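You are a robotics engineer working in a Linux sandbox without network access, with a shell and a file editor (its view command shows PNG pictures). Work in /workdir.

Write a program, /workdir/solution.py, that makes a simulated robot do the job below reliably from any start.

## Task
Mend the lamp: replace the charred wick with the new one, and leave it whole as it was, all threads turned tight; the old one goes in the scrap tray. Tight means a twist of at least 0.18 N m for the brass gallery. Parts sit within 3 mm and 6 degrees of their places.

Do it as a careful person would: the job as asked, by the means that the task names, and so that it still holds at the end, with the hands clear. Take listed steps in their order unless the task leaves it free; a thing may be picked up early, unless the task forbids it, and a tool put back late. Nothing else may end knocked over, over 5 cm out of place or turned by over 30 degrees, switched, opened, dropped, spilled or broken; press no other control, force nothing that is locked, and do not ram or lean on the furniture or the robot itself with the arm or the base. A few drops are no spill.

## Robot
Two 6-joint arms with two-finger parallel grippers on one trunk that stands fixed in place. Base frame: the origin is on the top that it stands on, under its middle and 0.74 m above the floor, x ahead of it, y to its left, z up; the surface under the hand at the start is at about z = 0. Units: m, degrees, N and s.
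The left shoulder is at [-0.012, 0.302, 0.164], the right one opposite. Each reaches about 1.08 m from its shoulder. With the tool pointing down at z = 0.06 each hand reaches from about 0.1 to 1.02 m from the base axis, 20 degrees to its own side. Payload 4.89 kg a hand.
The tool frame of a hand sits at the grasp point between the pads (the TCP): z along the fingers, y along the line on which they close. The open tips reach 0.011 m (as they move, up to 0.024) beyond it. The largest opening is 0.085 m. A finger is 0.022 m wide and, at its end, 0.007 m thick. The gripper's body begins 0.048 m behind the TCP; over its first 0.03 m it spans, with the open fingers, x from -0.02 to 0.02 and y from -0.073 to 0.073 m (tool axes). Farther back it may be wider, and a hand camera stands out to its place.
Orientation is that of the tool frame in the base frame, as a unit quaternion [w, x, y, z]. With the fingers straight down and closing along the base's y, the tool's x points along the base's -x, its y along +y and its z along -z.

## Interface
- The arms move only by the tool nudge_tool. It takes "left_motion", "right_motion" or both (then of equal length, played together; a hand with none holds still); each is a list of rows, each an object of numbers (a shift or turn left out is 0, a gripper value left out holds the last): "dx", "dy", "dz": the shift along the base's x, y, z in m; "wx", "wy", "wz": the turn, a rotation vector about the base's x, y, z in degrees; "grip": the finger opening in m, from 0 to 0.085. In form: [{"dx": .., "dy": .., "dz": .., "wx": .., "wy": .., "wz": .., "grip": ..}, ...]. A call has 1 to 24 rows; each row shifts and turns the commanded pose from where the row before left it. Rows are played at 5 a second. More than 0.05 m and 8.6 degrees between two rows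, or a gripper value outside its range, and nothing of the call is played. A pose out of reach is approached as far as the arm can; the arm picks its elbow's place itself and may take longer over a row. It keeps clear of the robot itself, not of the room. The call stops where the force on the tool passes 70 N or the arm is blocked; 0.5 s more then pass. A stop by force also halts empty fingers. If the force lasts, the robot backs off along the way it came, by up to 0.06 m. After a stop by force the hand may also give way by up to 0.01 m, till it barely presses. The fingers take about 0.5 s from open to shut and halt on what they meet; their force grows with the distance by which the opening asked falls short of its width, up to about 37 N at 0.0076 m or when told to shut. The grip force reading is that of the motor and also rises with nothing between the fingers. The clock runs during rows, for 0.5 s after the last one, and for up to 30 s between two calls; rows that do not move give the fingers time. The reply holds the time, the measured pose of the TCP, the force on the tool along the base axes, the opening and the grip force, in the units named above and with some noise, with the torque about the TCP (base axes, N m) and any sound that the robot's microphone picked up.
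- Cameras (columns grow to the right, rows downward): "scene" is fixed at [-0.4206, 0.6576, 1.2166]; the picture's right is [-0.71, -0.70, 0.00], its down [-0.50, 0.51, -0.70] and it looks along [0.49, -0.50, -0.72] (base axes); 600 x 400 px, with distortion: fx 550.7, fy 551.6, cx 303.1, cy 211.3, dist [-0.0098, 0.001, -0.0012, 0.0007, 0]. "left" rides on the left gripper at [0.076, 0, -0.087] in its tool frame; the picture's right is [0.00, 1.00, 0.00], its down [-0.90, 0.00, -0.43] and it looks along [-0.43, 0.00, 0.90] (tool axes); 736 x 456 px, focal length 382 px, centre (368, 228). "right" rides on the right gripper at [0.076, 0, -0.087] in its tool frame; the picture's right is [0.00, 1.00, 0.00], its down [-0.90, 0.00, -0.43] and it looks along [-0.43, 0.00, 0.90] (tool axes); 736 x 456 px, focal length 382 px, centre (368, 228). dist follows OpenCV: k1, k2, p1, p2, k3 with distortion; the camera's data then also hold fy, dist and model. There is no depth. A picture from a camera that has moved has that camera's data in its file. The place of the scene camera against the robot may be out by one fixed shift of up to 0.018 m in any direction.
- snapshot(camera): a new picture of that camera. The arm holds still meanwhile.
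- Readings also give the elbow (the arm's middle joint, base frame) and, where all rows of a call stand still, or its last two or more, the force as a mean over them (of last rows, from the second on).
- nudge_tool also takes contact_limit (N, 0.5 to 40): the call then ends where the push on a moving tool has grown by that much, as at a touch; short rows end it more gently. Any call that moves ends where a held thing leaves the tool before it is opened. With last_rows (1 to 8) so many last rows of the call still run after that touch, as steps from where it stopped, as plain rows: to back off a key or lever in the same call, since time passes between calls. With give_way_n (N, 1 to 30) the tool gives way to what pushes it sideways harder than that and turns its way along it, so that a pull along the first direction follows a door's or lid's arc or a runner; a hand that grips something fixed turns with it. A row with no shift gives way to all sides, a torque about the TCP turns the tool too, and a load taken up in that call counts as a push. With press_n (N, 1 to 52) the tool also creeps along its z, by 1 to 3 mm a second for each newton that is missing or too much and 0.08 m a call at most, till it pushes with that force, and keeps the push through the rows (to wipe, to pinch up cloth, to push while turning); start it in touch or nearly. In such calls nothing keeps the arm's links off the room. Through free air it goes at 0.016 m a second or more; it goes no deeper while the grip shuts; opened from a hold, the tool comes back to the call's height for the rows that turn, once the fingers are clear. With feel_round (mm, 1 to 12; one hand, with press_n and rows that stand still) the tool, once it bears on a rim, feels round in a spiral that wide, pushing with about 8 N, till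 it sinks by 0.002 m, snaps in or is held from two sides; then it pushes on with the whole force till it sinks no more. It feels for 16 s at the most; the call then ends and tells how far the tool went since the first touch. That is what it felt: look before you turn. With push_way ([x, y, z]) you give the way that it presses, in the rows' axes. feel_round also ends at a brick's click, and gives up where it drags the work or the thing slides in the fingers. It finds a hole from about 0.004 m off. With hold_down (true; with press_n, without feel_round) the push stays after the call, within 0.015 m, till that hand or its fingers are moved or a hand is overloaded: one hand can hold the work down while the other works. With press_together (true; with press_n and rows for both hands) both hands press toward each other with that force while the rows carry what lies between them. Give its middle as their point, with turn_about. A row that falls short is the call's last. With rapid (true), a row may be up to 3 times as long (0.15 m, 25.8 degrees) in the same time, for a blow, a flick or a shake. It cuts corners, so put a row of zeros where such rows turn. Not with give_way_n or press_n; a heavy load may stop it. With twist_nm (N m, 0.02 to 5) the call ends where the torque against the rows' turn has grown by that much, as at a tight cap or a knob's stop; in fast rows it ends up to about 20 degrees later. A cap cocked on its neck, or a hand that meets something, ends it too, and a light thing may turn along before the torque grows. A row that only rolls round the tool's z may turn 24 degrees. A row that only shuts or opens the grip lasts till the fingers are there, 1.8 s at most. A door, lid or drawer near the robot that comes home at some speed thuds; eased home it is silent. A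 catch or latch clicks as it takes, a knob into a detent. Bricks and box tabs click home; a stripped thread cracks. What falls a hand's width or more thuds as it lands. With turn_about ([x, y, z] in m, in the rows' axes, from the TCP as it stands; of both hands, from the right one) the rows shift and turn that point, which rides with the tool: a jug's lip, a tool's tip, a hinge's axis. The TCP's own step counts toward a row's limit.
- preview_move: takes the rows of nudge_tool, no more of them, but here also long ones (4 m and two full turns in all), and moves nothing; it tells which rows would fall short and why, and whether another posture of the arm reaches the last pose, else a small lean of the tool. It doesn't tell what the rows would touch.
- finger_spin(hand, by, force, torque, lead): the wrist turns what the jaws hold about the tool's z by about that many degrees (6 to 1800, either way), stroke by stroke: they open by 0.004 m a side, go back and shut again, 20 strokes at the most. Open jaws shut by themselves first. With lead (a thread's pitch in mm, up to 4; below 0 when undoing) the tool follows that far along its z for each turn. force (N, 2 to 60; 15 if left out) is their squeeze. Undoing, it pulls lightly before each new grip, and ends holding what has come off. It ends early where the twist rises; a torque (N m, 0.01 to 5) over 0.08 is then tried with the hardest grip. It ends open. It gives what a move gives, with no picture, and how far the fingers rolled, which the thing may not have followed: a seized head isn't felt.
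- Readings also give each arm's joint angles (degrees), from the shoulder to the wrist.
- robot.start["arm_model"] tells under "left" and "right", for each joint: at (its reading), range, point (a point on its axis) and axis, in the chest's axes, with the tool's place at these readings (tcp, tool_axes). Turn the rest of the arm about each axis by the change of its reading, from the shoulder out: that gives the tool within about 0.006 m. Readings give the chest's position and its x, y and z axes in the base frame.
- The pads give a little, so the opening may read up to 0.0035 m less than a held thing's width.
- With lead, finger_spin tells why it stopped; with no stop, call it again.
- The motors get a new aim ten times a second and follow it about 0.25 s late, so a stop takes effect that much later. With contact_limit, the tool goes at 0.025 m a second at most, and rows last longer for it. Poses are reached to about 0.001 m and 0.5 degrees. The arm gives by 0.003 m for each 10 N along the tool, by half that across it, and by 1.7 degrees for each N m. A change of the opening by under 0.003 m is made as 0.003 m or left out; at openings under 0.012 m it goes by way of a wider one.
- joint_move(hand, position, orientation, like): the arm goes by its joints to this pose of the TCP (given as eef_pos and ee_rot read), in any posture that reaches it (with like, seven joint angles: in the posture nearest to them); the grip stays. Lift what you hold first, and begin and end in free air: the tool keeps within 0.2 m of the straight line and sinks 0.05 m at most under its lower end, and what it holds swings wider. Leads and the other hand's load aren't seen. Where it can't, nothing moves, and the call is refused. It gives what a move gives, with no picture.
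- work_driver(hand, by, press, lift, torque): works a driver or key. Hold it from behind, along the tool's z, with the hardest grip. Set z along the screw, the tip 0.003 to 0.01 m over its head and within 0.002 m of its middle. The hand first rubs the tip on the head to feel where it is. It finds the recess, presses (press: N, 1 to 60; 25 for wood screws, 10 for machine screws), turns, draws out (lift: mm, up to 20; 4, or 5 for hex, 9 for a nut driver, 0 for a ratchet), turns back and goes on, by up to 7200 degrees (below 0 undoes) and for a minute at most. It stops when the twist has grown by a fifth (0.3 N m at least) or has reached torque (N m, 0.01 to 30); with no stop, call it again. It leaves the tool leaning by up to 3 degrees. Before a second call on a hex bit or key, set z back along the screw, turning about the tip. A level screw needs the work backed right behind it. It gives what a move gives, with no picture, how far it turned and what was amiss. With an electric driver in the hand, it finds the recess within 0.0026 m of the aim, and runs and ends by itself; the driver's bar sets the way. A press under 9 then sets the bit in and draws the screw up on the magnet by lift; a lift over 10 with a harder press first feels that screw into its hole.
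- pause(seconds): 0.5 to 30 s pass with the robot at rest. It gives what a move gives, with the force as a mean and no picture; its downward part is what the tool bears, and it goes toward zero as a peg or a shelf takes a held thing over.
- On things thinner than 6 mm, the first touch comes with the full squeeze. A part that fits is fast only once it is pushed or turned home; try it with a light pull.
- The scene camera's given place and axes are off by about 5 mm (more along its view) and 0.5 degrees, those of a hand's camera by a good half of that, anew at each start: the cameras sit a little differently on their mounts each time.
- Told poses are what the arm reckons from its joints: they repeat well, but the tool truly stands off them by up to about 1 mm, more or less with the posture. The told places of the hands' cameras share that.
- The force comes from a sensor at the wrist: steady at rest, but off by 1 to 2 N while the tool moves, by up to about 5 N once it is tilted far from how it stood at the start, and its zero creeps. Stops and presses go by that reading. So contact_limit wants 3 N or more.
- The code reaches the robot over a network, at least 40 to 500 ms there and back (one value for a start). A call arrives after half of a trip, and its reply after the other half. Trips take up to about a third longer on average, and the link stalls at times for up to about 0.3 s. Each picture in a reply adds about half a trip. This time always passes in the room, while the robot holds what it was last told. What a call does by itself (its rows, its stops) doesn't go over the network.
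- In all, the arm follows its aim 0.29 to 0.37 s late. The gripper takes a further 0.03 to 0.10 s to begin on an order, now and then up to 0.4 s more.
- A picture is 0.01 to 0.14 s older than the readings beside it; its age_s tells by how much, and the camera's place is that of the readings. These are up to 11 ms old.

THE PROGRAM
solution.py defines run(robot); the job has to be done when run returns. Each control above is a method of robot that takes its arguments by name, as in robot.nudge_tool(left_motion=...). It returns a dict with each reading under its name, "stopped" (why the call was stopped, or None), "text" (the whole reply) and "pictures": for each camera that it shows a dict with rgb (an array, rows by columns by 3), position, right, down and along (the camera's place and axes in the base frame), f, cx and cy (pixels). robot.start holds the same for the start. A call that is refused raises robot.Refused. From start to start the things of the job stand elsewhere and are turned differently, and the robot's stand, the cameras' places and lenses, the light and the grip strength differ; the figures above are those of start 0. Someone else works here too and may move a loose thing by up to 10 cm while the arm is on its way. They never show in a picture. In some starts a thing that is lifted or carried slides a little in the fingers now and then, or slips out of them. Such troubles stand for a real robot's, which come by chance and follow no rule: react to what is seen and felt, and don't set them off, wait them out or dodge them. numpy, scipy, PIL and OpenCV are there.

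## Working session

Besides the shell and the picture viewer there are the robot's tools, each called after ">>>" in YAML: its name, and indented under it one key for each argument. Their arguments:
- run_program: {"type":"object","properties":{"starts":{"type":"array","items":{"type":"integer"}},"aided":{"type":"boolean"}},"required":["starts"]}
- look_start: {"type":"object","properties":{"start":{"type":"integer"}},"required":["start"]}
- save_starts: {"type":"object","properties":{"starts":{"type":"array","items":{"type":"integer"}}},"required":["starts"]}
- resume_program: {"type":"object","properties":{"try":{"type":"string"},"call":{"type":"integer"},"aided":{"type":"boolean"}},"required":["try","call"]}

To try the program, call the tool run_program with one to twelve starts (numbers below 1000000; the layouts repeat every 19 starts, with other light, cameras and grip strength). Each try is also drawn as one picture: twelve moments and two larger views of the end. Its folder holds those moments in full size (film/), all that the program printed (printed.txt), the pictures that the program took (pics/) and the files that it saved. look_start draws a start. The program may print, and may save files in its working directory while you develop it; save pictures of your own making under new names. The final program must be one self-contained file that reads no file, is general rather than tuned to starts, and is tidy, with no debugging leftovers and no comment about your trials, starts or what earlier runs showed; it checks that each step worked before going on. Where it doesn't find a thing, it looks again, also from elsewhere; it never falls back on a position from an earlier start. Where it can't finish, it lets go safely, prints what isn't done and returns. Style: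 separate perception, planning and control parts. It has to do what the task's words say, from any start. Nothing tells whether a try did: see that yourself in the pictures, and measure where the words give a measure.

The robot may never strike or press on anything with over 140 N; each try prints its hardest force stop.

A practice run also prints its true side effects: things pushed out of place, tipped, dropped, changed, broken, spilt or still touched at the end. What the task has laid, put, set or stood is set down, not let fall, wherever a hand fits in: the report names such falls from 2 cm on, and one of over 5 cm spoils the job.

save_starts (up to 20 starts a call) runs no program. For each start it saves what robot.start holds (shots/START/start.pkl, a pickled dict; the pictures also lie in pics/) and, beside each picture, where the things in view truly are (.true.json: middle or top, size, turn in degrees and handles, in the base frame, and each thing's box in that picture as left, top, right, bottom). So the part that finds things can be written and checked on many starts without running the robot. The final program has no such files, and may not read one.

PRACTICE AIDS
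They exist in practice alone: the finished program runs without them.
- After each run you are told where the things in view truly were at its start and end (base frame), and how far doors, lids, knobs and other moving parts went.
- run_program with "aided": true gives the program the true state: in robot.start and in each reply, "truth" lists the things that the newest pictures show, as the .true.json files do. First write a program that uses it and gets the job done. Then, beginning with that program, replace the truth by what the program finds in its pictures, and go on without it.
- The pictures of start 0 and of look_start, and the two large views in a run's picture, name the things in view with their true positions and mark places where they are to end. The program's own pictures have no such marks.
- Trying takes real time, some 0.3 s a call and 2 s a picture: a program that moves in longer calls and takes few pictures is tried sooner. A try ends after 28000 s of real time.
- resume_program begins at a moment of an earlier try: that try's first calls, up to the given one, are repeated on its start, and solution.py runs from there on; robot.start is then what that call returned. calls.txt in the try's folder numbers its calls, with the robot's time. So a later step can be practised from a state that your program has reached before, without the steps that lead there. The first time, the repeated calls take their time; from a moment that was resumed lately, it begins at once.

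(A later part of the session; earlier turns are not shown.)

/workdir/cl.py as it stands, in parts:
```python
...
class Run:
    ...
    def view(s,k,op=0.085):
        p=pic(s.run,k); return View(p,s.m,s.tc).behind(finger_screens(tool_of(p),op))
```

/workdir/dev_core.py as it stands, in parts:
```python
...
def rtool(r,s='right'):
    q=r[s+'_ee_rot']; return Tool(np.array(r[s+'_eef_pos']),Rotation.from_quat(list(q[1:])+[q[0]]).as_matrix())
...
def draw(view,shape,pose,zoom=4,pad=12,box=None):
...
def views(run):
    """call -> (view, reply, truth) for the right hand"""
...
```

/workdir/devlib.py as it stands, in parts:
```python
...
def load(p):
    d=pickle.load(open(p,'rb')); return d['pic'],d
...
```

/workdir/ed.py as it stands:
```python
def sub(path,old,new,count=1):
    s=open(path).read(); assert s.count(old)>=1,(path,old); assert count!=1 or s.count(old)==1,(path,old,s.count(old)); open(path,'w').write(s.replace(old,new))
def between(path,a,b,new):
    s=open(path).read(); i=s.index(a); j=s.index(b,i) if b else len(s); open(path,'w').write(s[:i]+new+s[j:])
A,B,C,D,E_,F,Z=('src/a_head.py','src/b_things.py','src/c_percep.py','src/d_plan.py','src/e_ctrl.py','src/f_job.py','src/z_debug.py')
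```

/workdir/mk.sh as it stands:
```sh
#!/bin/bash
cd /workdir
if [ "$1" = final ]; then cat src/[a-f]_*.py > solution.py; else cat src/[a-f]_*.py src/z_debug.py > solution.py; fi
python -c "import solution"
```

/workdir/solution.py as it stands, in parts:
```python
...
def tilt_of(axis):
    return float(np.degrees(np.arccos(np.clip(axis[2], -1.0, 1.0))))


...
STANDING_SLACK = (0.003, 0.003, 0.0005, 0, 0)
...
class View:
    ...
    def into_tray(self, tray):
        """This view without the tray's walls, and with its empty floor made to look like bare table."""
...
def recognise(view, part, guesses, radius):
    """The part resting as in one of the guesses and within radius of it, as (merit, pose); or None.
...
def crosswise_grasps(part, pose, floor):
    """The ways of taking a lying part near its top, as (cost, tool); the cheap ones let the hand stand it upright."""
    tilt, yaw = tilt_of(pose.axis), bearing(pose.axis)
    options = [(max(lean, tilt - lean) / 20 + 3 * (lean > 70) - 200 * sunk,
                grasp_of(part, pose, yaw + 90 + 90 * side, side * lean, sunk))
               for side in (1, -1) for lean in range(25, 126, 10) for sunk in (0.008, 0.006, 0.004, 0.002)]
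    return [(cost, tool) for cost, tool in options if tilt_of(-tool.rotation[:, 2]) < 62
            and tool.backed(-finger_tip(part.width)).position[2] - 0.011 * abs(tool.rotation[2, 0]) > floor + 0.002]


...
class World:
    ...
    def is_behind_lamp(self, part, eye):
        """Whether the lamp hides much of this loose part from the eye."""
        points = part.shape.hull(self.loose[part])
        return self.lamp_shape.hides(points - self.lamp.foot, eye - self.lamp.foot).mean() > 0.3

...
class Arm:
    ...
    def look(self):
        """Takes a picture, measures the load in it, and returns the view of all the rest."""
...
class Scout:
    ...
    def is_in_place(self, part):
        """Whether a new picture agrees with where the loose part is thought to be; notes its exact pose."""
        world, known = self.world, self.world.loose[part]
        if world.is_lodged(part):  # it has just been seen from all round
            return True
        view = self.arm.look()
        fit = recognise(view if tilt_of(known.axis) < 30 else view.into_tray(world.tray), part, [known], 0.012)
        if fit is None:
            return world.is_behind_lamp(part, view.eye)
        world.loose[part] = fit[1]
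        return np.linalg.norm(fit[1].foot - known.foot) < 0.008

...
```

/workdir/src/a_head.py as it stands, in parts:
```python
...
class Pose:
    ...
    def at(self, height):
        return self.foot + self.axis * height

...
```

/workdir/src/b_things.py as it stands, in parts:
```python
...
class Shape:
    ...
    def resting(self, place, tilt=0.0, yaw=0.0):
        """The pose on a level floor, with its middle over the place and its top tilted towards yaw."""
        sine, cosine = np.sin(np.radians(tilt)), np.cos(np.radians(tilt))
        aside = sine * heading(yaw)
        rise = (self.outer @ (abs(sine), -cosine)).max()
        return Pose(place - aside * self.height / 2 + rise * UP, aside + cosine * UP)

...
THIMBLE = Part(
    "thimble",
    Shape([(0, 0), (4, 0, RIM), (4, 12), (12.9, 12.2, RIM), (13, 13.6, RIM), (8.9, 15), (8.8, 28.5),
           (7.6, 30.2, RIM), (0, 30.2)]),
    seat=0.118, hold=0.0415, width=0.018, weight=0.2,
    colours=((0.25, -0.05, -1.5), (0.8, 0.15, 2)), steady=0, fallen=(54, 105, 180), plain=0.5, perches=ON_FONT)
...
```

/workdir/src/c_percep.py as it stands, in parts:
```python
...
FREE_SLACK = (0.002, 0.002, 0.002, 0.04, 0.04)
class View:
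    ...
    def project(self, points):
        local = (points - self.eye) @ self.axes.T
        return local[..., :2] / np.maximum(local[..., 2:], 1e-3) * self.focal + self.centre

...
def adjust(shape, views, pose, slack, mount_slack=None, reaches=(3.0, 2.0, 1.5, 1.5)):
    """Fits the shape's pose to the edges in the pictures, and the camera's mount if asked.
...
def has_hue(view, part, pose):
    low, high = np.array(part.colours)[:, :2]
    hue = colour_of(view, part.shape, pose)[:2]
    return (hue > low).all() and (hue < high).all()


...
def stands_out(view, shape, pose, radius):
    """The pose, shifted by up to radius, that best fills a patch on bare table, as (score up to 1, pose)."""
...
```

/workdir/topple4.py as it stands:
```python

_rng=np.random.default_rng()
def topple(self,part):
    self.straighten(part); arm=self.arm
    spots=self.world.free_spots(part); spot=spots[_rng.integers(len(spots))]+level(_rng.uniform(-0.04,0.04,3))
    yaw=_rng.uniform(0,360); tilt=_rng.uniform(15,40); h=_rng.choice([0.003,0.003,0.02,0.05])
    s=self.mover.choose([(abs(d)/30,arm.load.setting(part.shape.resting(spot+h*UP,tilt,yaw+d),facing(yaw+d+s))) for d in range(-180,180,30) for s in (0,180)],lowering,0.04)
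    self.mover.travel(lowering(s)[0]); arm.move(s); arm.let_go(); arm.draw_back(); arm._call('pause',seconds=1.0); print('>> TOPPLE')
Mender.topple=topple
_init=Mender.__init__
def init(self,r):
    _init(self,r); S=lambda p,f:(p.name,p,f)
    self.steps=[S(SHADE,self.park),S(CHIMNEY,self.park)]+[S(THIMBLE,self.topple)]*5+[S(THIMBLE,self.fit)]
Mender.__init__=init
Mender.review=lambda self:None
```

>>> run_program:
  starts: [249,255,256,252]
  aided: true

```text
start 249: the program ran to its end; ended at 1514 s after 888 calls; force stops 0; side effects: none; picture: runs/055_start249/film.png
truly, at the start (base frame, m): new wick middle [0.224, 0.214, 0.018], turned 58.0 degrees; glass chimney middle [0.15, 0.1, 0.178], turned -90.0 degrees; green shade middle [0.15, 0.1, 0.159], turned -90.0 degrees; scrap tray top [0.278, -0.103, 0.004], turned -94.0 degrees; leaflet middle [0.406, 0.441, 0.133], turned -89.0 degrees
truly, at the end (base frame, m): new wick middle [0.224, 0.214, 0.018], turned 58.0 degrees; perforated thimble middle [0.15, 0.101, 0.133], turned -81.0 degrees; glass chimney middle [0.385, 0.075, 0.068], turned -170.0 degrees; green shade middle [0.385, -0.36, 0.044], turned 130.0 degrees; brass gallery middle [0.15, 0.1, 0.107], turned -90.0 degrees; scrap tray top [0.278, -0.103, 0.004], turned -94.0 degrees; scrap tray middle [0.278, -0.103, 0.013], turned -94.0 degrees
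                                                                                                                                                                                                                                                                                                                                                                                                                                                                                                                                                                                                                                                                                                                                                                                                                                                                                                                                                                                                                                                                                                                                                                                                                                                                                                                                                                                                                                                                                                                                                                                                                                                                                                                                                                                                                                                                                                                                                                                                                                                                                                                                                                                                                                                                                                                                                                                                                                              
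EVENTS 25 TROUBLES ["#466 the thimble's place is not certain", "#569 the thimble's place is not certain", "#672 the thimble's place is not certain"]

start 255: the program ran to its end; ended at 1092 s after 629 calls; force stops 0; side effects: none; picture: runs/055_start255/film.png
truly, at the start (base frame, m): new wick middle [0.011, 0.145, 0.018], turned -67.0 degrees; glass chimney middle [0.15, 0.1, 0.178], turned -90.0 degrees; green shade middle [0.15, 0.1, 0.159], turned -90.0 degrees; brass gallery middle [0.15, 0.1, 0.107], turned -90.0 degrees; scrap tray top [0.347, -0.128, 0.004], turned -124.0 degrees; leaflet middle [0.425, 0.288, 0.133], turned -74.0 degrees; oil lamp font middle [0.15, 0.1, 0.065], turned -90.0 degrees; scrap tray middle [0.347, -0.128, 0.013], turned -124.0 degrees
truly, at the end (base frame, m): new wick middle [0.011, 0.145, 0.018], turned -67.0 degrees; perforated thimble middle [0.15, 0.1, 0.133], turned 152.0 degrees; glass chimney middle [0.205, -0.09, 0.068], turned -170.0 degrees; green shade middle [0.431, -0.419, 0.044], turned 129.0 degrees; brass gallery middle [0.15, 0.1, 0.107], turned -90.0 degrees; scrap tray top [0.347, -0.128, 0.004], turned -124.0 degrees; scrap tray middle [0.347, -0.128, 0.013], turned -124.0 degrees
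                                                                                                                                                                                                                                                                                                                                                                                                                                                                                                                                                                                                                                                                                                                                                                                                                                                                                                                                                                                                                                                                                                                                                                                                                                                                                                                                                                                                                                                                                                                                                                                                                                                                                                                                                                                                                                                                                                                                                                                                                                                                                                                                                                                                                                                                                                                                                                                                                                                                                                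                                             
EVENTS 29 TROUBLES ['#527 the hand cannot get there']

start 256: the program ran to its end; ended at 1146 s after 690 calls; force stops 0; side effects: none; picture: runs/055_start256/film.png
truly, at the start (base frame, m): new wick middle [0.195, 0.208, 0.018], turned 125.0 degrees; glass chimney middle [0.15, 0.0, 0.178], turned -90.0 degrees; green shade middle [0.15, 0.0, 0.159], turned -90.0 degrees; scrap tray top [0.116, -0.18, 0.004], turned -89.0 degrees; leaflet middle [0.373, 0.333, 0.133], turned -104.0 degrees
truly, at the end (base frame, m): new wick middle [0.195, 0.208, 0.018], turned 125.0 degrees; perforated thimble middle [0.15, 0.001, 0.133], turned -118.0 degrees; glass chimney middle [0.384, -0.345, 0.068], turned 135.0 degrees; green shade middle [0.369, -0.12, 0.044], turned -179.0 degrees; brass gallery middle [0.15, 0.0, 0.107], turned -90.0 degrees; scrap tray top [0.116, -0.18, 0.004], turned -89.0 degrees
                                                                                                                                                                                                                                                                                                                                                                                                                                                                                                                                                                                                                                                                                                                                                                                                                                                                                                                                                                                                                                                                                                                                                                                                                                                                                                                                                                                                                                                 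                                                                                                                                                                                                                                                                                                                                                                                                                                                                                                                                                                                                                                                                                                                                                                                                                                                                                                                                                                                
EVENTS 33 TROUBLES ['#297 the thimble slipped out of the fingers', '#453 the thimble slipped out of the fingers', '#594 the fingers did not shut on the thimble']

start 252: the program ran to its end; ended at 1081 s after 656 calls; force stops 0; side effects: none; picture: runs/055_start252/film.png
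truly, at the start (base frame, m): new wick middle [0.196, 0.252, 0.018], turned 129.0 degrees; perforated thimble middle [0.15, 0.0, 0.133], turned -90.0 degrees; glass chimney middle [0.15, 0.0, 0.178], turned -90.0 degrees; green shade middle [0.15, 0.0, 0.159], turned -90.0 degrees; brass gallery middle [0.15, 0.0, 0.107], turned -90.0 degrees; scrap tray top [0.272, -0.298, 0.004], turned -127.0 degrees; leaflet middle [0.416, 0.206, 0.133], turned -93.0 degrees
truly, at the end (base frame, m): new wick middle [0.196, 0.252, 0.018], turned 129.0 degrees; perforated thimble middle [0.15, 0.0, 0.133], turned 155.0 degrees; glass chimney middle [0.445, -0.18, 0.068], turned 165.0 degrees; green shade middle [0.43, -0.481, 0.044], turned 120.0 degrees; brass gallery middle [0.15, 0.0, 0.107], turned -90.0 degrees; scrap tray top [0.272, -0.298, 0.004], turned -127.0 degrees; scrap tray middle [0.272, -0.298, 0.013], turned -127.0 degrees
                                                                                                                                                                                                                                                                                                                                                                                                                                                                                                                                                                                                                                                                                                                                                                                                                                                                                                                                                                                                                                                                                                                                                                                                                                                                                                                                                                                                                                                                                                   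                                                                                                                                                                                                                                                                                                                                                                                                                                                                                                                                                                                                                                                                                                                                                                                                                                                                                                                                                                                                        
EVENTS 27 TROUBLES ['#116 the hand cannot get there', '#144 the hand cannot get there']
```

```bash
cd /workdir; for s in 249 255 256 252; do echo == $s; grep -E 'inspected|^TROUBLE|TOPPLE' runs/055_start$s/printed.txt | sed 's/  inspected thimble//; s/  */ /g' | uniq | cut -c1-110 | awk '/TOPPLE/{printf "\nT:";next}{printf " %s;",$0}' | cut -c1-520; echo; done; grep -n -A7 'inspected' runs/055_start249/printed.txt | grep -E 'inplace|chose' | sed -n 9,18p | cut -c1-150
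```

```text
== 249

T:  [ 467.48 -572.6 12.21] tilt 105 yaw -73 TRUE [([0.468, -0.573, 0.012], 106)];
T:  [ 471.25 -118.11 12.01] tilt 105 yaw -56 TRUE [([0.472, -0.119, 0.012], 106)];
T:  [461.49 -35.72 12.28] tilt 105 yaw 74 TRUE [([0.462, -0.036, 0.012], 106)];
T:  [ 417.36 -569.06 12.02] tilt 105 yaw 128 TRUE [([0.417, -0.569, 0.012], 106)];  [ 417.3 -568.82 11.74] tilt 105 yaw 128 TRUE [([0.417, -0.569, 0.012], 106)];  [ 417.05 -569.05 12.03] tilt 105 yaw 128 TRUE [([0.417, -0.569, 0.012], 106)];  [ 417.12 -569.06 12.21] tilt 105 yaw 128 TRUE [([0.417, -0.569, 0.012], 106)];  [ 417.16 -568.92 12.47] tilt 105 yaw 128 TRUE [([0.417, -0.569, 0.012], 106)]; TROUBLE the thimble's place is not certain;  [ 417.35 -568.92 12.02] tilt 105 yaw 128 TRUE [([0.417, -0.569, 0.012], 1
T:  [ 378.38 -227.07 11.52] tilt 104 yaw -177 TRUE [([0.379, -0.227, 0.012], 106)];

== 255

T:  [ 482.12 -263.15 11.96] tilt 105 yaw -66 TRUE [([0.483, -0.262, 0.012], 106)];  [ 388.75 -283.5 11.99] tilt 55 yaw 31 TRUE [([0.39, -0.282, 0.012], 51)];
T:  [ 442.06 -270.87 14.95] tilt 179 yaw 118 TRUE [([0.443, -0.27, 0.015], 180)];
T:  [ 443.22 -209.28 11.87] tilt 53 yaw -128 TRUE [([0.444, -0.208, 0.012], 51)];
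T:  [ 500.85 -173.59 11.97] tilt 105 yaw -126 TRUE [([0.502, -0.173, 0.012], 106)];  [ 500.97 -173.7 11.94] tilt 105 yaw -126 TRUE [([0.502, -0.173, 0.012], 106)];
T:  [339.63 -7. 11.97] tilt 106 yaw -39 TRUE [([0.34, -0.006, 0.012], 106)]; TROUBLE the hand cannot get there;  [288.03 21.56 11.72] tilt 105 yaw -39 TRUE [([0.288, 0.023, 0.012], 106)];

== 256

T:  [ 405.02 -593.93 12.26] tilt 106 yaw 40 TRUE [([0.405, -0.594, 0.012], 106)];
T:  [ 392.97 -525.95 12.24] tilt 105 yaw 55 TRUE [([0.393, -0.526, 0.012], 106)];
T:  [ 410.99 -441.64 12.79] tilt 105 yaw -138 TRUE [([0.41, -0.442, 0.012], 106)]; TROUBLE the thimble slipped out of the fingers;  [ 406.48 -436.5 11.75] tilt 105 yaw -129 TRUE [([0.406, -0.437, 0.012], 106)];
T:  [ 336.18 -470.18 15.09] tilt 180 yaw 100 TRUE [([0.336, -0.471, 0.015], 180)];  [ 369.51 -545.25 12.28] tilt 104 yaw 64 TRUE [([0.369, -0.545, 0.012], 106)]; TROUBLE the thimble slipped out of the fingers;  [ 365.59 -544.02 12.3 ] tilt 105 yaw 56 TRUE [([0.365, -0.544, 0.012], 106)];
T:  [ 296.57 -608.56 12.07] tilt 53 yaw -128 TRUE [([0.296, -0.609, 0.012], 51)]; TROUBLE the fingers did not shut on the thimble;  [ 311.45 -586.03 12.47] tilt 105 yaw 39 TRUE [([0.311, -0.586, 0.012], 106)];

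== 252

T:  [284.72 228.68 12.06] tilt 105 yaw 62 TRUE [([0.286, 0.229, 0.012], 106)]; TROUBLE the hand cannot get there;  [243.1 260.71 12.39] tilt 106 yaw 121 TRUE [([0.244, 0.261, 0.012], 106)]; TROUBLE the hand cannot get there;  [261.03 304.74 12.38] tilt 106 yaw 74 TRUE [([0.262, 0.305, 0.012], 106)];
T:  [ 314.34 -618.11 15.1 ] tilt 180 yaw 92 TRUE [([0.313, -0.619, 0.015], 180)];  [ 328.94 -639.91 12.06] tilt 105 yaw -159 TRUE [([0.328, -0.641, 0.012], 106)];
T:  [ 345.48 -119.68 11.49] tilt 54 yaw 57 TRUE [([0.347, -0.12, 0.012], 51)];
T:  [ 313.33 -654.52 15.02] tilt 180 yaw 94 TRUE [([0.312, -0.656, 0.015], 180)];  [ 332.11 -645.12 11.91] tilt 106 yaw -168 TRUE [([0.331, -0.646, 0.012], 106)];
T:  [ 304.21 -621.71 12.44] tilt 105 yaw -169 TRUE [([0.303, -0.623, 0.012], 106)];

462-  chose [ 404.11 -552.01   29.2 ] roll -13 lean 20
466-  inplace thimble True [ 426.63 -580.9    15.45] [-0.6   0.76 -0.26] [0.41, 0.22, 0.21]
493-  chose [ 403.72 -552.27   29.4 ] roll -12 lean 20
497-  inplace thimble True [ 426.28 -580.47   16.14] [-0.6   0.76 -0.26] [0.43, 0.26, 0.18]
524-  chose [ 403.88 -552.24   29.62] roll -12 lean 20
528-  inplace thimble True [ 426.26 -580.4    16.17] [-0.59  0.76 -0.26] [0.45, 0.2, 0.19]
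587-  chose [ 404.23 -552.06   29.49] roll -13 lean 20
591-  inplace thimble True [ 426.71 -580.86   15.68] [-0.6   0.76 -0.25] [0.4, 0.2, 0.14]
612-  chose [ 404.18 -552.21   29.02] roll -13 lean 20
616-  inplace thimble True [ 426.05 -580.08   15.16] [-0.59  0.76 -0.27] [0.42, 0.22, 0.18]
```

```bash
cd /workdir; sed -n '462,470p' runs/055_start249/printed.txt | grep -v preview | cut -c1-130; grep -B5 -E '^TROUBLE the (thimble sl|fingers)' runs/055_start256/printed.txt | grep -v preview | sed 's/  */ /g' | cut -c1-170; cat > t41.py <<'EOF'
from dev_core import *
run='runs/055_start249'; V=views(run); sh=THIMBLE.shape; P=sh.resting(np.array([0.4172,-0.569,0]),105,128)
ks=[k for k in sorted(V) if 370<k<470 and rtool(V[k][1]).position[2]<0.1][:3]; ims=[]
for k in ks:
    v=V[k][0](); p,q=adjust(sh,[v],P,FREE_SLACK); s,f=stands_out(v,sh,P,0.012); p2,q2=adjust(sh,[v],f,FREE_SLACK)
    print(k,'q%.2f so%.2f'%(q,stands_out(v,sh,p,0.)[0]),(p.foot-P.foot)*1000,'| fill %.2f'%s,(f.foot-P.foot)*1000,'q%.2f so%.2f'%(q2,stands_out(v,sh,p2,0.)[0]),has_hue(v,THIMBLE,p))
    c=v.project(P.at(0.015)).astype(int); b=(c[0]-60,c[1]-60,c[0]+60,c[1]+60)
ims=[cv2.resize(x,(300,300),interpolation=cv2.INTER_AREA) for x in (v.rgb[b[1]:b[3],b[0]:b[2],::-1].copy(),draw(v,sh,P,box=b),np.dstack([255*(~v.bare[b[1]:b[3],b[0]:b[2]]).astype(np.uint8)]*3))]
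cv2.imwrite('viz/a.png',np.hstack(ims))
EOF
python t41.py
```

```text
  chose [ 404.11 -552.01   29.2 ] roll -13 lean 20
   #394 t=705 n=1 d=[0 0 0 0] 0.038-> [ 417.  -569.1  119.6] F [0.1, -0.2, -0.6] Tz 0.01 op 0.038 0.0  
   #396 t=710 n=21 d=[ -44.3    57.6    50.2  -109.61] -> [ 372.5 -511.7  169.8] F [0.5, 0.1, -0.1] Tz 0.0 op 0.038 0.0  
  inplace thimble True [ 426.63 -580.9    15.45] [-0.6   0.76 -0.26] [0.41, 0.22, 0.21]
   #398 t=713 n=5 d=[ 19.4  -25.   -84.6   -0.01] -> [ 391.8 -536.8   85.8] F [0.2, -0.4, -0.4] Tz 0.01 op 0.038 0.0  
  inplace thimble False [ 426.63 -580.9    15.45] [-0.6   0.76 -0.26] [0.52, 0.24, 0.12]
   #400 t=716 n=5 d=[-19.4   25.    84.6   -0.04] -> [ 372.3 -511.3  170.1] F [0.3, 0.3, -0.3] Tz -0.02 op 0.038 0.0  
>> locate thimble
 #293 t=504 n=1 d=[0 0 0 0] 0.038-> [ 377.5 -470.1 86.7] F [-0.5, -0.3, 0.2] Tz 0.05 op 0.0376 0.1 
 #294 t=505 n=2 d=[ 0.5 0.6 0.3 -0.51] -> [ 377.5 -470.1 86.7] F [-0.4, -0.3, -0.1] Tz 0.06 op 0.0376 0.0 
 #295 t=508 n=13 d=[ 16. 13.7 -56.5 0. ] {'contact_limit': 5.0}-> [ 394. -456.4 30.4] F [-0.5, -0.5, 0.2] Tz 0.05 op 0.0376 0.0 
 #296 t=510 n=1 d=[0 0 0 0] 0.0-> [ 394. -456.7 31.4] F [-0.3, -1.0, 3.0] Tz 0.04 op 0.0164 31.8 
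 #297 t=511 n=6 d=[-8. -6.8 28.1 0. ] {'contact_limit': 6.2}-> [ 393.1 -459.5 38.2] F [-6.4, -3.6, 18.1] Tz 0.05 op 0.0 21.8 stopped in row 2 (right hand): the force on t
TROUBLE the thimble slipped out of the fingers
--
 #449 t=760 n=1 d=[0 0 0 0] 0.038-> [ 387. -508.4 86.9] F [-0.2, -0.1, -0.6] Tz 0.01 op 0.0383 0.2 
 #450 t=761 n=2 d=[ 0.4 0.1 -0.1 -0.04] -> [ 387.9 -508.3 87. ] F [0.0, 0.2, -0.5] Tz 0.03 op 0.0383 0.2 
 #451 t=764 n=12 d=[ -8.6 -17.4 -56.2 0. ] {'contact_limit': 5.0}-> [ 378.7 -525.7 30.6] F [0.0, 0.3, -0.3] Tz 0.01 op 0.0383 0.0 
 #452 t=766 n=1 d=[0 0 0 0] 0.0-> [ 378.9 -525.4 31.8] F [-0.7, 0.4, 3.2] Tz 0.0 op 0.016 31.7 
 #453 t=767 n=7 d=[ 4.4 8.8 28.3 0. ] {'contact_limit': 6.2}-> [ 381. -524.1 37.8] F [1.6, 4.5, 10.2] Tz -0.02 op 0.0 22.0 stopped in row 3 (right hand): the force on the
TROUBLE the thimble slipped out of the fingers
--
 #591 t=988 n=1 d=[0 0 0 0] 0.038-> [ 369.2 -540. 101.2] F [0.9, -0.5, 0.3] Tz 0.02 op 0.0383 0.1 
 #592 t=989 n=2 d=[ 0.2 -0.3 0. 0.04] -> [ 370.3 -540. 101.2] F [1.0, -0.1, 0.3] Tz 0.02 op 0.0383 0.1 
EVENT #593 t=992 MOVE perforated thimble [0.369, -0.54, 0.015] -> [0.311, -0.586, 0.012] tilt 106 yaw -85.0->-41.0 tcp [ 0.37 -0.54 0.04]
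 #593 t=992 n=12 d=[ 0. 0. -59.9 0. ] {'contact_limit': 5.0}-> [ 369.9 -540. 41.4] F [0.7, -0.9, -0.3] Tz 0.01 op 0.0383 0.1 
 #594 t=993 n=1 d=[0 0 0 0] 0.0-> [ 369.9 -540. 41.1] F [0.6, -0.6, 0.0] Tz 0.01 op 0.0 23.5 
TROUBLE the fingers did not shut on the thimble
373 q0.47 so0.42 [ 0.02 -0.04 -0.15] | fill 0.48 [ 3.52 -5.31 -0.  ] q0.20 so0.49 True
399 q0.46 so0.44 [ 0.03  0.05 -0.35] | fill 0.49 [ 2.96 -4.6  -0.  ] q0.20 so0.48 True
425 q0.46 so0.42 [ 0.08  0.01 -0.34] | fill 0.48 [ 3.48 -5.29 -0.  ] q0.20 so0.48 True
```

View /workdir/viz/a.png

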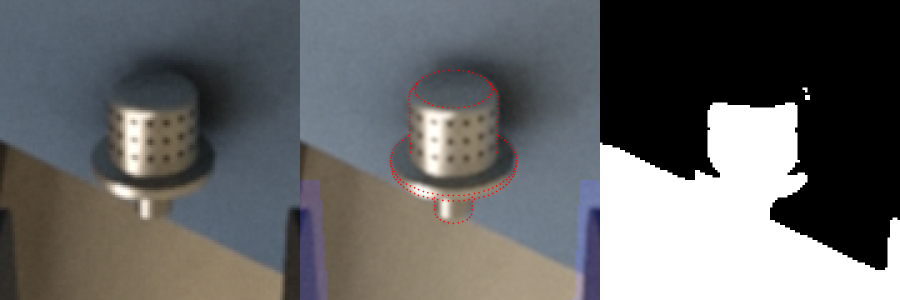

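```bash
cd /workdir; cat > t42.py <<'EOF'
import glob,pickle,sys,numpy as np
from scipy.spatial.transform import Rotation as Ro
rows=[]
for f in sorted(sum([glob.glob('runs/%s*/log.pkl'%a) for a in sys.argv[1:]],[])):
    start,log=pickle.load(open(f,'rb'))[:2]; T=None
    for i,(n,kw,r) in enumerate(log):
        m=kw.get('right_motion') or [{}]
        if m[0].get('grip')==0.0 and T and T['tilt']>30 and T['tilt']<150 and r['right_eef_pos'][2]<0.045 and r['right_opening']>0.003:
            q=r['right_ee_rot']; R=Ro.from_quat(list(q[1:])+[q[0]]).as_matrix(); nx=log[i+1][2]
            rows.append((round(T['tilt']/10)*10,round(np.degrees(np.arccos(-R[2,2]))/5)*5,'%s z%.0f op%.1f F%.0f %s'%(f[5:8]+f[14:17],1000*r['right_eef_pos'][2],1000*r['right_opening'],r['right_contact_force'][2],'ok' if nx.get('right_opening',0)>0.005 else 'LOST')))
        for t in r.get('truth') or []:
            if 'thimble' in t['name'] and 'centre' in t: T=t
import itertools
for k,g in itertools.groupby(sorted(rows),key=lambda r:r[:2]): print(k,'; '.join(r[2] for r in g))
EOF
python t42.py 055 03 04
```

```text
(50, 10) 035216 z38 op17.7 F2 ok; 055252 z38 op17.7 F1 ok
(50, 20) 055252 z36 op17.1 F1 ok; 055252 z37 op17.1 F1 ok; 055252 z37 op17.7 F1 ok; 055255 z36 op17.5 F0 ok
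(50, 25) 030106 z34 op17.2 F-1 ok
(50, 30) 030208 z33 op17.5 F1 ok; 030208 z34 op17.5 F-2 ok; 032210 z34 op17.7 F1 ok; 033210 z35 op17.7 F1 ok; 033217 z34 op17.2 F-2 ok; 034211 z34 op17.7 F-0 ok; 034215 z34 op17.5 F-1 ok; 035210 z36 op17.3 F1 ok; 035211 z34 op17.3 F-1 ok; 035211 z34 op17.7 F2 ok; 035216 z34 op17.2 F1 ok; 035216 z34 op17.2 F2 ok; 035216 z34 op17.7 F1 ok; 042213 z34 op17.2 F1 ok; 055249 z34 op17.1 F-0 ok; 055249 z34 op17.1 F1 ok; 055249 z34 op17.5 F-1 ok; 055249 z35 op17.1 F-0 ok; 055249 z35 op17.1 F0 ok; 055252 z34 op17.1 F0 ok; 055255 z34 op17.3 F0 ok; 055255 z34 op17.3 F0 ok; 055255 z35 op17.3 F0 ok; 055255 z35 op17.3 F0 ok; 055255 z36 op17.3 F1 ok; 055256 z33 op17.6 F-0 ok; 055256 z33 op17.6 F-1 ok; 055256 z34 op17.3 F-1 ok; 055256 z34 op17.6 F-0 ok; 055256 z34 op17.6 F1 ok; 055256 z35 op17.3 F0 ok
(110, 0) 034212 z27 op25.6 F1 ok; 034212 z27 op25.6 F2 ok; 034212 z28 op25.6 F1 ok; 034212 z28 op25.6 F1 ok; 034212 z28 op25.6 F1 ok; 034212 z28 op25.6 F2 ok; 034212 z28 op25.6 F2 ok; 035216 z29 op17.2 F1 ok
(110, 10) 035210 z28 op17.7 F2 ok; 035216 z28 op17.7 F1 ok; 055249 z28 op17.1 F0 ok; 055249 z28 op17.5 F0 ok; 055249 z29 op17.5 F-0 ok; 055249 z29 op17.5 F1 ok; 055252 z29 op17.7 F2 ok; 055255 z28 op17.5 F0 ok
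(110, 20) 030106 z37 op7.4 F-0 ok; 030208 z30 op17.5 F-0 ok; 030208 z30 op17.5 F2 ok; 030208 z38 op7.6 F2 ok; 032210 z30 op17.7 F0 ok; 032210 z30 op17.7 F1 ok; 033210 z30 op17.7 F1 ok; 034211 z30 op17.7 F-1 ok; 034215 z30 op17.5 F-0 ok; 034219 z30 op25.7 F0 ok; 034219 z30 op25.7 F0 ok; 034219 z30 op25.7 F1 ok; 034219 z30 op25.7 F1 ok; 034219 z31 op25.7 F1 ok; 034219 z31 op25.7 F1 ok; 035210 z29 op17.7 F1 ok; 035211 z29 op17.7 F-1 ok; 035211 z30 op17.7 F1 ok; 035216 z30 op17.7 F2 ok; 042213 z29 op17.6 F2 ok; 055249 z30 op17.5 F1 ok; 055252 z29 op17.7 F0 ok; 055252 z30 op17.1 F2 ok; 055252 z30 op17.7 F1 ok; 055255 z28 op17.5 F0 ok; 055255 z28 op17.5 F1 ok; 055255 z29 op17.5 F-1 ok; 055256 z29 op17.6 F-0 ok; 055256 z29 op17.6 F0 ok; 055256 z30 op17.3 F-0 ok; 055256 z30 op17.3 F1 ok; 055256 z30 op17.3 F1 ok; 055256 z31 op16.4 F3 LOST; 055256 z32 op16.0 F3 LOST
(110, 30) 030106 z28 op17.5 F1 ok; 033217 z29 op17.2 F-1 ok
```

```bash
cd /workdir; cat > /tmp/e.py <<'EOF'
from ed import *
sub(D,"3 * (lean > 70) - 200 * sunk,","3 * (lean > 70) - 200 * sunk + (sunk < 0.003),")
sub(F,'''        view = self.arm.look()
        fit = recognise(view if tilt_of(known.axis) < 30 else view.into_tray(world.tray), part, [known], 0.012)
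        if fit is None:
            return world.is_behind_lamp(part, view.eye)
''','''        view, fallen = self.arm.look(), tilt_of(known.axis) > 30
        fit = recognise(view.into_tray(world.tray) if fallen else view, part, [known], 0.012)
        if fit is None:
            faintly = fallen and adjust(part.shape, [view], known, STANDING_SLACK)[1] > 0.8 * part.plain
            return faintly or world.is_behind_lamp(part, view.eye)
''')
EOF
python /tmp/e.py; ./mk.sh; cat topple4.py >> solution.py; cp -r src src_bak_056
```

```text
(no output)
```

>>> run_program:
  starts: [249,256,247,251]
  aided: true

```text
start 249: the program ran to its end; ended at 889 s after 519 calls; force stops 0; side effects: none; picture: runs/056_start249/film.png
truly, at the start (base frame, m): new wick middle [0.224, 0.214, 0.018], turned 58.0 degrees; glass chimney middle [0.15, 0.1, 0.178], turned -90.0 degrees; green shade middle [0.15, 0.1, 0.159], turned -90.0 degrees; scrap tray top [0.278, -0.103, 0.004], turned -94.0 degrees; leaflet middle [0.406, 0.441, 0.133], turned -89.0 degrees
truly, at the end (base frame, m): new wick middle [0.224, 0.214, 0.018], turned 58.0 degrees; perforated thimble middle [0.15, 0.1, 0.133], turned 98.0 degrees; glass chimney middle [0.37, 0.075, 0.068], turned -170.0 degrees; green shade middle [0.386, -0.36, 0.044], turned 129.0 degrees; brass gallery middle [0.15, 0.1, 0.107], turned -90.0 degrees; scrap tray top [0.278, -0.103, 0.004], turned -94.0 degrees; scrap tray middle [0.278, -0.103, 0.013], turned -94.0 degrees
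                                                                                                                                                                                                                                                                                                                                                                                                                                                                                                                                                                                                                                                                                                                                                                                                                                                                                                                                                                                                                                                                                                                                                                                                                                                                                                                                                                                                                                                                                                                                                                                                                                                                                                                                                                                                                                                                                                                                                                                                                                                                                                                                                                                                                                                                                                                                                                                                                                                                                                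                                             
EVENTS 21 TROUBLES ['stuck thimble', 'stuck thimble']

start 256: the program ran to its end; ended at 1288 s after 685 calls; force stops 0; side effects: oil thimble on the floor; picture: runs/056_start256/film.png
truly, at the start (base frame, m): new wick middle [0.195, 0.208, 0.018], turned 125.0 degrees; glass chimney middle [0.15, 0.0, 0.178], turned -90.0 degrees; green shade middle [0.15, 0.0, 0.159], turned -90.0 degrees; scrap tray top [0.116, -0.18, 0.004], turned -89.0 degrees; leaflet middle [0.373, 0.333, 0.133], turned -104.0 degrees
truly, at the end (base frame, m): new wick middle [0.195, 0.208, 0.018], turned 125.0 degrees; glass chimney middle [0.384, -0.345, 0.068], turned 136.0 degrees; green shade middle [0.37, -0.12, 0.044], turned -180.0 degrees; brass gallery middle [0.15, 0.0, 0.107], turned -90.0 degrees; scrap tray top [0.116, -0.18, 0.004], turned -89.0 degrees
                                                                                                                                                                                                                                                                                                                                                                                                                                                                                                                                                                                                                                                                                                                                                                                                                                                                                                                                                                                                                                                                                                                                                                                                                                                                                                                                                                                                                                                                                                     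                                                                                                                                                                                                                                                                                                                                                                                                                                                                                                                                                                                                                
EVENTS 17 TROUBLES ['#376 the hand cannot get there', '#376 the thimble is not to be found', '#497 the thimble is not to be found', '#535 the thimble does not show in its seat', '#564 the thimble does not show in its seat', '#593 the thimble does not show in its seat', '#622 the thimble does not show in its seat', '#651 the thimble does not show in its seat', '#680 the thimble does not show in its seat', '#680 there were too many setbacks with the thimble']

start 247: the program ran to its end; ended at 891 s after 545 calls; force stops 0; side effects: none; picture: runs/056_start247/film.png
truly, at the start (base frame, m): new wick middle [0.015, 0.099, 0.018], turned -57.0 degrees; glass chimney middle [0.15, -0.05, 0.178], turned -90.0 degrees; green shade middle [0.15, -0.05, 0.159], turned -90.0 degrees; scrap tray top [0.273, -0.262, 0.004], turned -114.0 degrees; leaflet middle [0.395, 0.311, 0.133], turned -73.0 degrees
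truly, at the end (base frame, m): new wick middle [0.015, 0.099, 0.018], turned -57.0 degrees; perforated thimble middle [0.15, -0.05, 0.133], turned -66.0 degrees; glass chimney middle [0.444, -0.36, 0.068], turned 139.0 degrees; green shade middle [0.445, -0.075, 0.044], turned -176.0 degrees; brass gallery middle [0.15, -0.05, 0.107], turned -90.0 degrees; scrap tray top [0.273, -0.262, 0.004], turned -114.0 degrees; scrap tray middle [0.273, -0.262, 0.013], turned -114.0 degrees; oil lamp font middle [0.15, -0.05, 0.065], turned -90.0 degrees
                                                                                                                                                                                                                                                                                                                                                                                                                                                                                                                                                                                                                                                                                                                                                                                                                                                                                                                                                                                                                                                                                                                                                                                                                                                                                                                                                                                                                                                                                                                                                                                                                                                                                                                                                                                                                                                                                                                      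                                                                                                                                                                                                                                                                                                                                                                                                                                                                                                                                                                                                                                                       
EVENTS 34 TROUBLES []

start 251: the program ran to its end; ended at 946 s after 602 calls; force stops 0; side effects: none; picture: runs/056_start251/film.png
truly, at the start (base frame, m): new wick middle [0.171, 0.035, 0.018], turned 132.0 degrees; glass chimney middle [0.15, -0.1, 0.178], turned -90.0 degrees; green shade middle [0.15, -0.1, 0.159], turned -90.0 degrees; brass gallery middle [0.15, -0.1, 0.107], turned -90.0 degrees; scrap tray top [0.255, -0.281, 0.004], turned -89.0 degrees; leaflet middle [0.469, 0.125, 0.133], turned -98.0 degrees
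truly, at the end (base frame, m): new wick middle [0.171, 0.035, 0.018], turned 132.0 degrees; perforated thimble middle [0.151, -0.1, 0.133], turned -177.0 degrees; glass chimney middle [0.22, 0.194, 0.068], turned -141.0 degrees; green shade middle [0.369, -0.54, 0.044], turned 114.0 degrees; brass gallery middle [0.15, -0.1, 0.107], turned -90.0 degrees; scrap tray top [0.255, -0.281, 0.004], turned -89.0 degrees; scrap tray middle [0.255, -0.281, 0.013], turned -89.0 degrees; oil lamp font middle [0.15, -0.1, 0.065], turned -90.0 degrees
                                                                                                                                                                                                                                                                                                                                                                                                                                                                                                                                                                                                                                                                                                                                                                                                                                                                                                                                                                                                                                                                                                                                                                                                                                                                                                                                                                                                                                                                                                                                                                                                                                                                                                                                                                                                                                                                                                                           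                                                                                                                                                                                                                                                                                                                                                                                                                                                                                                                                                                                                    
EVENTS 26 TROUBLES ['#509 the fingers did not shut on the thimble']
```

```bash
cd /workdir; grep -E '^EVENT |TOPPLE|inspected|lodged|^  top|^TROUBLE' runs/056_start256/printed.txt | sed 's/  */ /g; s/perforated //' | cut -c1-140 | tail -n +20 | head -16; python t42.py 056 | cut -c1-700
```

```text
EVENT #243 t=434 SLIDE thimble [ 7.39 -0.3 29.83] -> [ 7.31 0.17 30. ] tilt 3 at [ 0.38 -0.54 0.14]
EVENT #266 t=470 SLIDE thimble [-0.4 0.37 26.5 ] -> [ 0.32 0.61 26.39] tilt 38 at [ 0.37 -0.65 0.19]
EVENT #268 t=473 MOVE thimble [0.359, -0.642, 0.064] -> [0.471, -0.893, -0.692] tilt 47 yaw -139.0->-107.0 tcp [ 0.37 -0.65 0.09]
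EVENT #269 t=473 MOVE thimble [0.471, -0.893, -0.692] -> [0.487, -1.077, -0.618] tilt 22 yaw -107.0->-72.0 tcp [ 0.37 -0.65 0.09]
EVENT #270 t=477 MOVE thimble [0.487, -1.077, -0.618] -> [0.496, -1.272, -0.728] tilt 106 yaw -72.0->41.0 tcp [ 0.4 -0.68 0.13]
>> TOPPLE
TROUBLE the hand cannot get there
TROUBLE the thimble is not to be found
 lodged thimble False False
 top thimble None
 top thimble None
 top thimble None
 top thimble None
 top thimble None
 top thimble None
 top thimble None
(50, 30) 056247 z34 op17.1 F0 ok; 056247 z34 op17.1 F0 ok; 056247 z34 op17.1 F1 ok; 056247 z34 op17.7 F1 ok; 056247 z36 op17.1 F1 ok; 056249 z33 op17.5 F-1 ok; 056249 z34 op17.1 F-0 ok; 056249 z34 op17.1 F-1 ok; 056249 z35 op17.5 F0 ok; 056251 z33 op17.7 F0 ok; 056251 z34 op17.3 F-1 ok; 056251 z34 op17.3 F0 ok; 056251 z34 op17.7 F0 ok; 056251 z35 op17.3 F-0 ok; 056251 z35 op17.3 F-1 ok; 056256 z34 op17.3 F0 ok; 056256 z35 op17.3 F-0 ok
(60, 30) 056249 z36 op17.1 F0 ok
(110, 0) 056247 z27 op17.1 F-0 ok; 056247 z27 op17.1 F2 ok; 056249 z28 op17.1 F0 ok; 056251 z28 op17.3 F-0 ok
(110, 10) 056247 z28 op17.7 F0 ok; 056247 z28 op17.7 F1 ok; 056247 z29 op17.7 F0 ok; 056249 z28 op17.5 F-0 ok; 056249 z28 op17.5 F-0 ok; 056249 z29 op17.5 F0 ok; 056251 z28 op17.7 F0 ok; 056251 z28 op17.7 F0 ok; 056251 z28 op17.7 F1 ok; 056251 z29 op17.7 F0 ok; 056251 z29 op17.7 F0 ok; 056256 z28 op17.6 F0 ok; 056256 z28 op17.6 F0 ok
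```

```bash
cd /workdir && ./mk.sh final && wc -l solution.py && awk 'length>120' solution.py | head && diff <(cat sol_054.py) solution.py | head -300
```

```text
1823 solution.py
10c10
< from itertools import product
---
> from itertools import islice, product
534,538c534,535
< def lodged(views, part, lamp):
<     """The pose of a part that has fallen onto the lamp and lodged there; None if the views show none."""
<     shape, shifts = part.shape, 0.002 * np.array(list(product(range(-2, 3), repeat=3)))
<     guesses = [shape.resting(level(lamp.foot + radius * heading(azimuth), height), tilt, azimuth)
<                for radius, height, tilt in part.perches for azimuth in range(0, 360, 8)]
---
> def best_in_all(views, shape, guesses, shifts):
>     """The guess, shifted and refined, that fits all the views together best, as (pose, share)."""
542c539,546
<     pose, share = max(fits, key=lambda fit: fit[1])
---
>     return max(fits, key=lambda fit: fit[1])
> 
> 
> def lodged(views, part, lamp):
>     """The pose of a part that has fallen onto the lamp and lodged there; None if the views show none."""
>     guesses = [part.shape.resting(level(lamp.foot + radius * heading(azimuth), height), tilt, azimuth)
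>                for radius, height, tilt in part.perches for azimuth in range(0, 360, 8)]
>     pose, share = best_in_all(views, part.shape, guesses, 0.002 * np.array(list(product(range(-2, 3), repeat=3))))
545a550,556
> def fallen_pose(views, part, place):
>     """The way in which a part has come to rest near the place, which one view alone may leave open."""
>     guesses = [part.shape.resting(place, tilt, yaw)
>                for tilt in part.fallen for yaw in range(0, 360 if tilt < 180 else 1, 8)]
>     return best_in_all(views, part.shape, guesses, 0.001 * np.array(list(product(range(-7, 8), range(-7, 8), [0]))))[0]
> 
> 
595,597c606,618
<     """The part resting as in one of the guesses and within radius of it, as (pose, share); or None."""
<     lying = abs(guesses[0].axis[2]) < 0.999
<     for pose, share in candidates(view, part.shape, guesses, radius, FREE_SLACK if lying else STANDING_SLACK):
---
>     """The part resting as in one of the guesses and within radius of it, as (merit, pose); or None.
> 
>     The merit counts the part's edges and its patch. Glints can drown the edges of a fallen part.
>     """
>     shape, fallen = part.shape, tilt_of(guesses[0].axis) > 30
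>     fits = candidates(view, shape, guesses, radius, FREE_SLACK if fallen else STANDING_SLACK)
>     if fallen:
>         filling = max((stands_out(view, shape, guess, radius) for guess in guesses), key=lambda fit: fit[0])[1]
>         fits.append(adjust(shape, [view], filling, FREE_SLACK))
>     best = None
>     for pose, share in fits:
>         patch = stands_out(view, shape, pose, 0.0)[0]
>         merit = share + max(patch, 0.6)
599,601c620,622
<         if clear or (tilt_of(pose.axis) > 30 and share > 0.3 and stands_out(view, part.shape, pose, 0.0)[0] > 0.6):
<             return (band_at_foot(view, pose) if part is NEW_WICK else pose), share
<     return None
---
>         if (clear or (fallen and patch > 0.6 and merit > 0.98)) and (best is None or merit > best[0]):
>             best = merit, band_at_foot(view, pose) if part is NEW_WICK else pose
>     return best
620c641
<     """Every (merit, pose) in which the view shows the part; the merit counts its edges and its patch.
---
>     """Every (merit, pose) in which the view shows the part.
634c655
<     return [(share + max(stands_out(inside, shape, pose, 0.0)[0], 0.6), pose) for pose, share in filter(None, fits)]
---
>     return list(filter(None, fits))
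883c904
<     options = [(max(lean, tilt - lean) / 20 + 3 * (lean > 70) - 200 * sunk,
---
>     options = [(max(lean, tilt - lean) / 20 + 3 * (lean > 70) - 200 * sunk + (sunk < 0.003),
1288a1310
>     HIGH, LOW, CLOSE = 0.32, 0.2, 0.12  # heights from which the hand looks
1333,1338c1355,1359
<     def search(self, name, find, *likely, close=False):
<         """Looks from all round the likely places, and then over the whole table, till find takes a view."""
<         places = [(place, 0.2 if close else 0.32, self.twist + azimuth)
<                   for place in likely for azimuth in (0, 120, 240)]
<         places += [(place, 0.32, self.twist + azimuth) for azimuth in (-90, 90) for place in self.QUARTERS]
<         for place, height, azimuth in places:
---
>     def roam(self, likely, height):
>         """Yields views from all round the likely places at this height, and then of the whole table."""
>         stops = [(place, height, self.twist + azimuth) for place in likely for azimuth in (0, 120, 240)]
>         stops += [(place, self.HIGH, self.twist + azimuth) for azimuth in (-90, 90) for place in self.QUARTERS]
>         for place, low, azimuth in stops:
1340c1361
<                         Tool(level(place, height + rise) + back * heading(azimuth + swing), facing(azimuth + swing)))
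---
>                         Tool(level(place, low + rise) + back * heading(azimuth + swing), facing(azimuth + swing)))
1346,1349c1367,1373
<             if find(self.arm.look()):
<                 return
<         self.twist += 70
<         raise Trouble(f"the {name} is not to be found")
---
>             yield self.arm.look()
> 
>     def search(self, name, find, *likely, height=HIGH):
>         """Looks about, first round the likely places, till find takes a view."""
>         if not any(find(view) for view in self.roam(likely, height)):
>             self.twist += 70
>             raise Trouble(f"the {name} is not to be found")
1407,1413c1431,1447
<         if find(self.arm.look()) or (tall and self.find_lodged(part)):
<             return
<         try:
<             self.search(part.name, find, near, world.tray.middle, close=not tall)
<         except Trouble:
<             if not self.find_lodged(part):
<                 raise
---
>         if not find(self.arm.look()) and not (tall and self.find_lodged(part)):
>             try:
>                 self.search(part.name, find, near, world.tray.middle, height=self.HIGH if tall else self.LOW)
>             except Trouble:
>                 if not self.find_lodged(part):
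>                     raise
>         if len(part.lying) > 1 and part in world.loose and not world.is_lodged(part):
>             self.inspect(part)
> 
>     def inspect(self, part):
>         """If the loose part has fallen over, looks from three sides at how it lies."""
>         world, pose = self.world, self.world.loose[part]
>         if tilt_of(pose.axis) > 30:
>             place = floor_under(pose.at(part.shape.height / 2), world.tray)
>             views = [view.behind(world.bodies(part)).into_tray(world.tray)
>                      for view in islice(self.roam([place], self.CLOSE), 3)]
>             world.loose[part] = fallen_pose(views, part, place)
1420,1421c1454,1455
<         view = self.arm.look()
<         fit = recognise(view if tilt_of(known.axis) < 30 else view.into_tray(world.tray), part, [known], 0.012)
---
>         view, fallen = self.arm.look(), tilt_of(known.axis) > 30
>         fit = recognise(view.into_tray(world.tray) if fallen else view, part, [known], 0.012)
1423,1425c1457,1460
<             return world.is_behind_lamp(part, view.eye)
<         world.loose[part] = fit[0]
<         return np.linalg.norm(fit[0].foot - known.foot) < 0.008
---
>             faintly = fallen and adjust(part.shape, [view], known, STANDING_SLACK)[1] > 0.8 * part.plain
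>             return faintly or world.is_behind_lamp(part, view.eye)
>         world.loose[part] = fit[1]
>         return np.linalg.norm(fit[1].foot - known.foot) < 0.008
```

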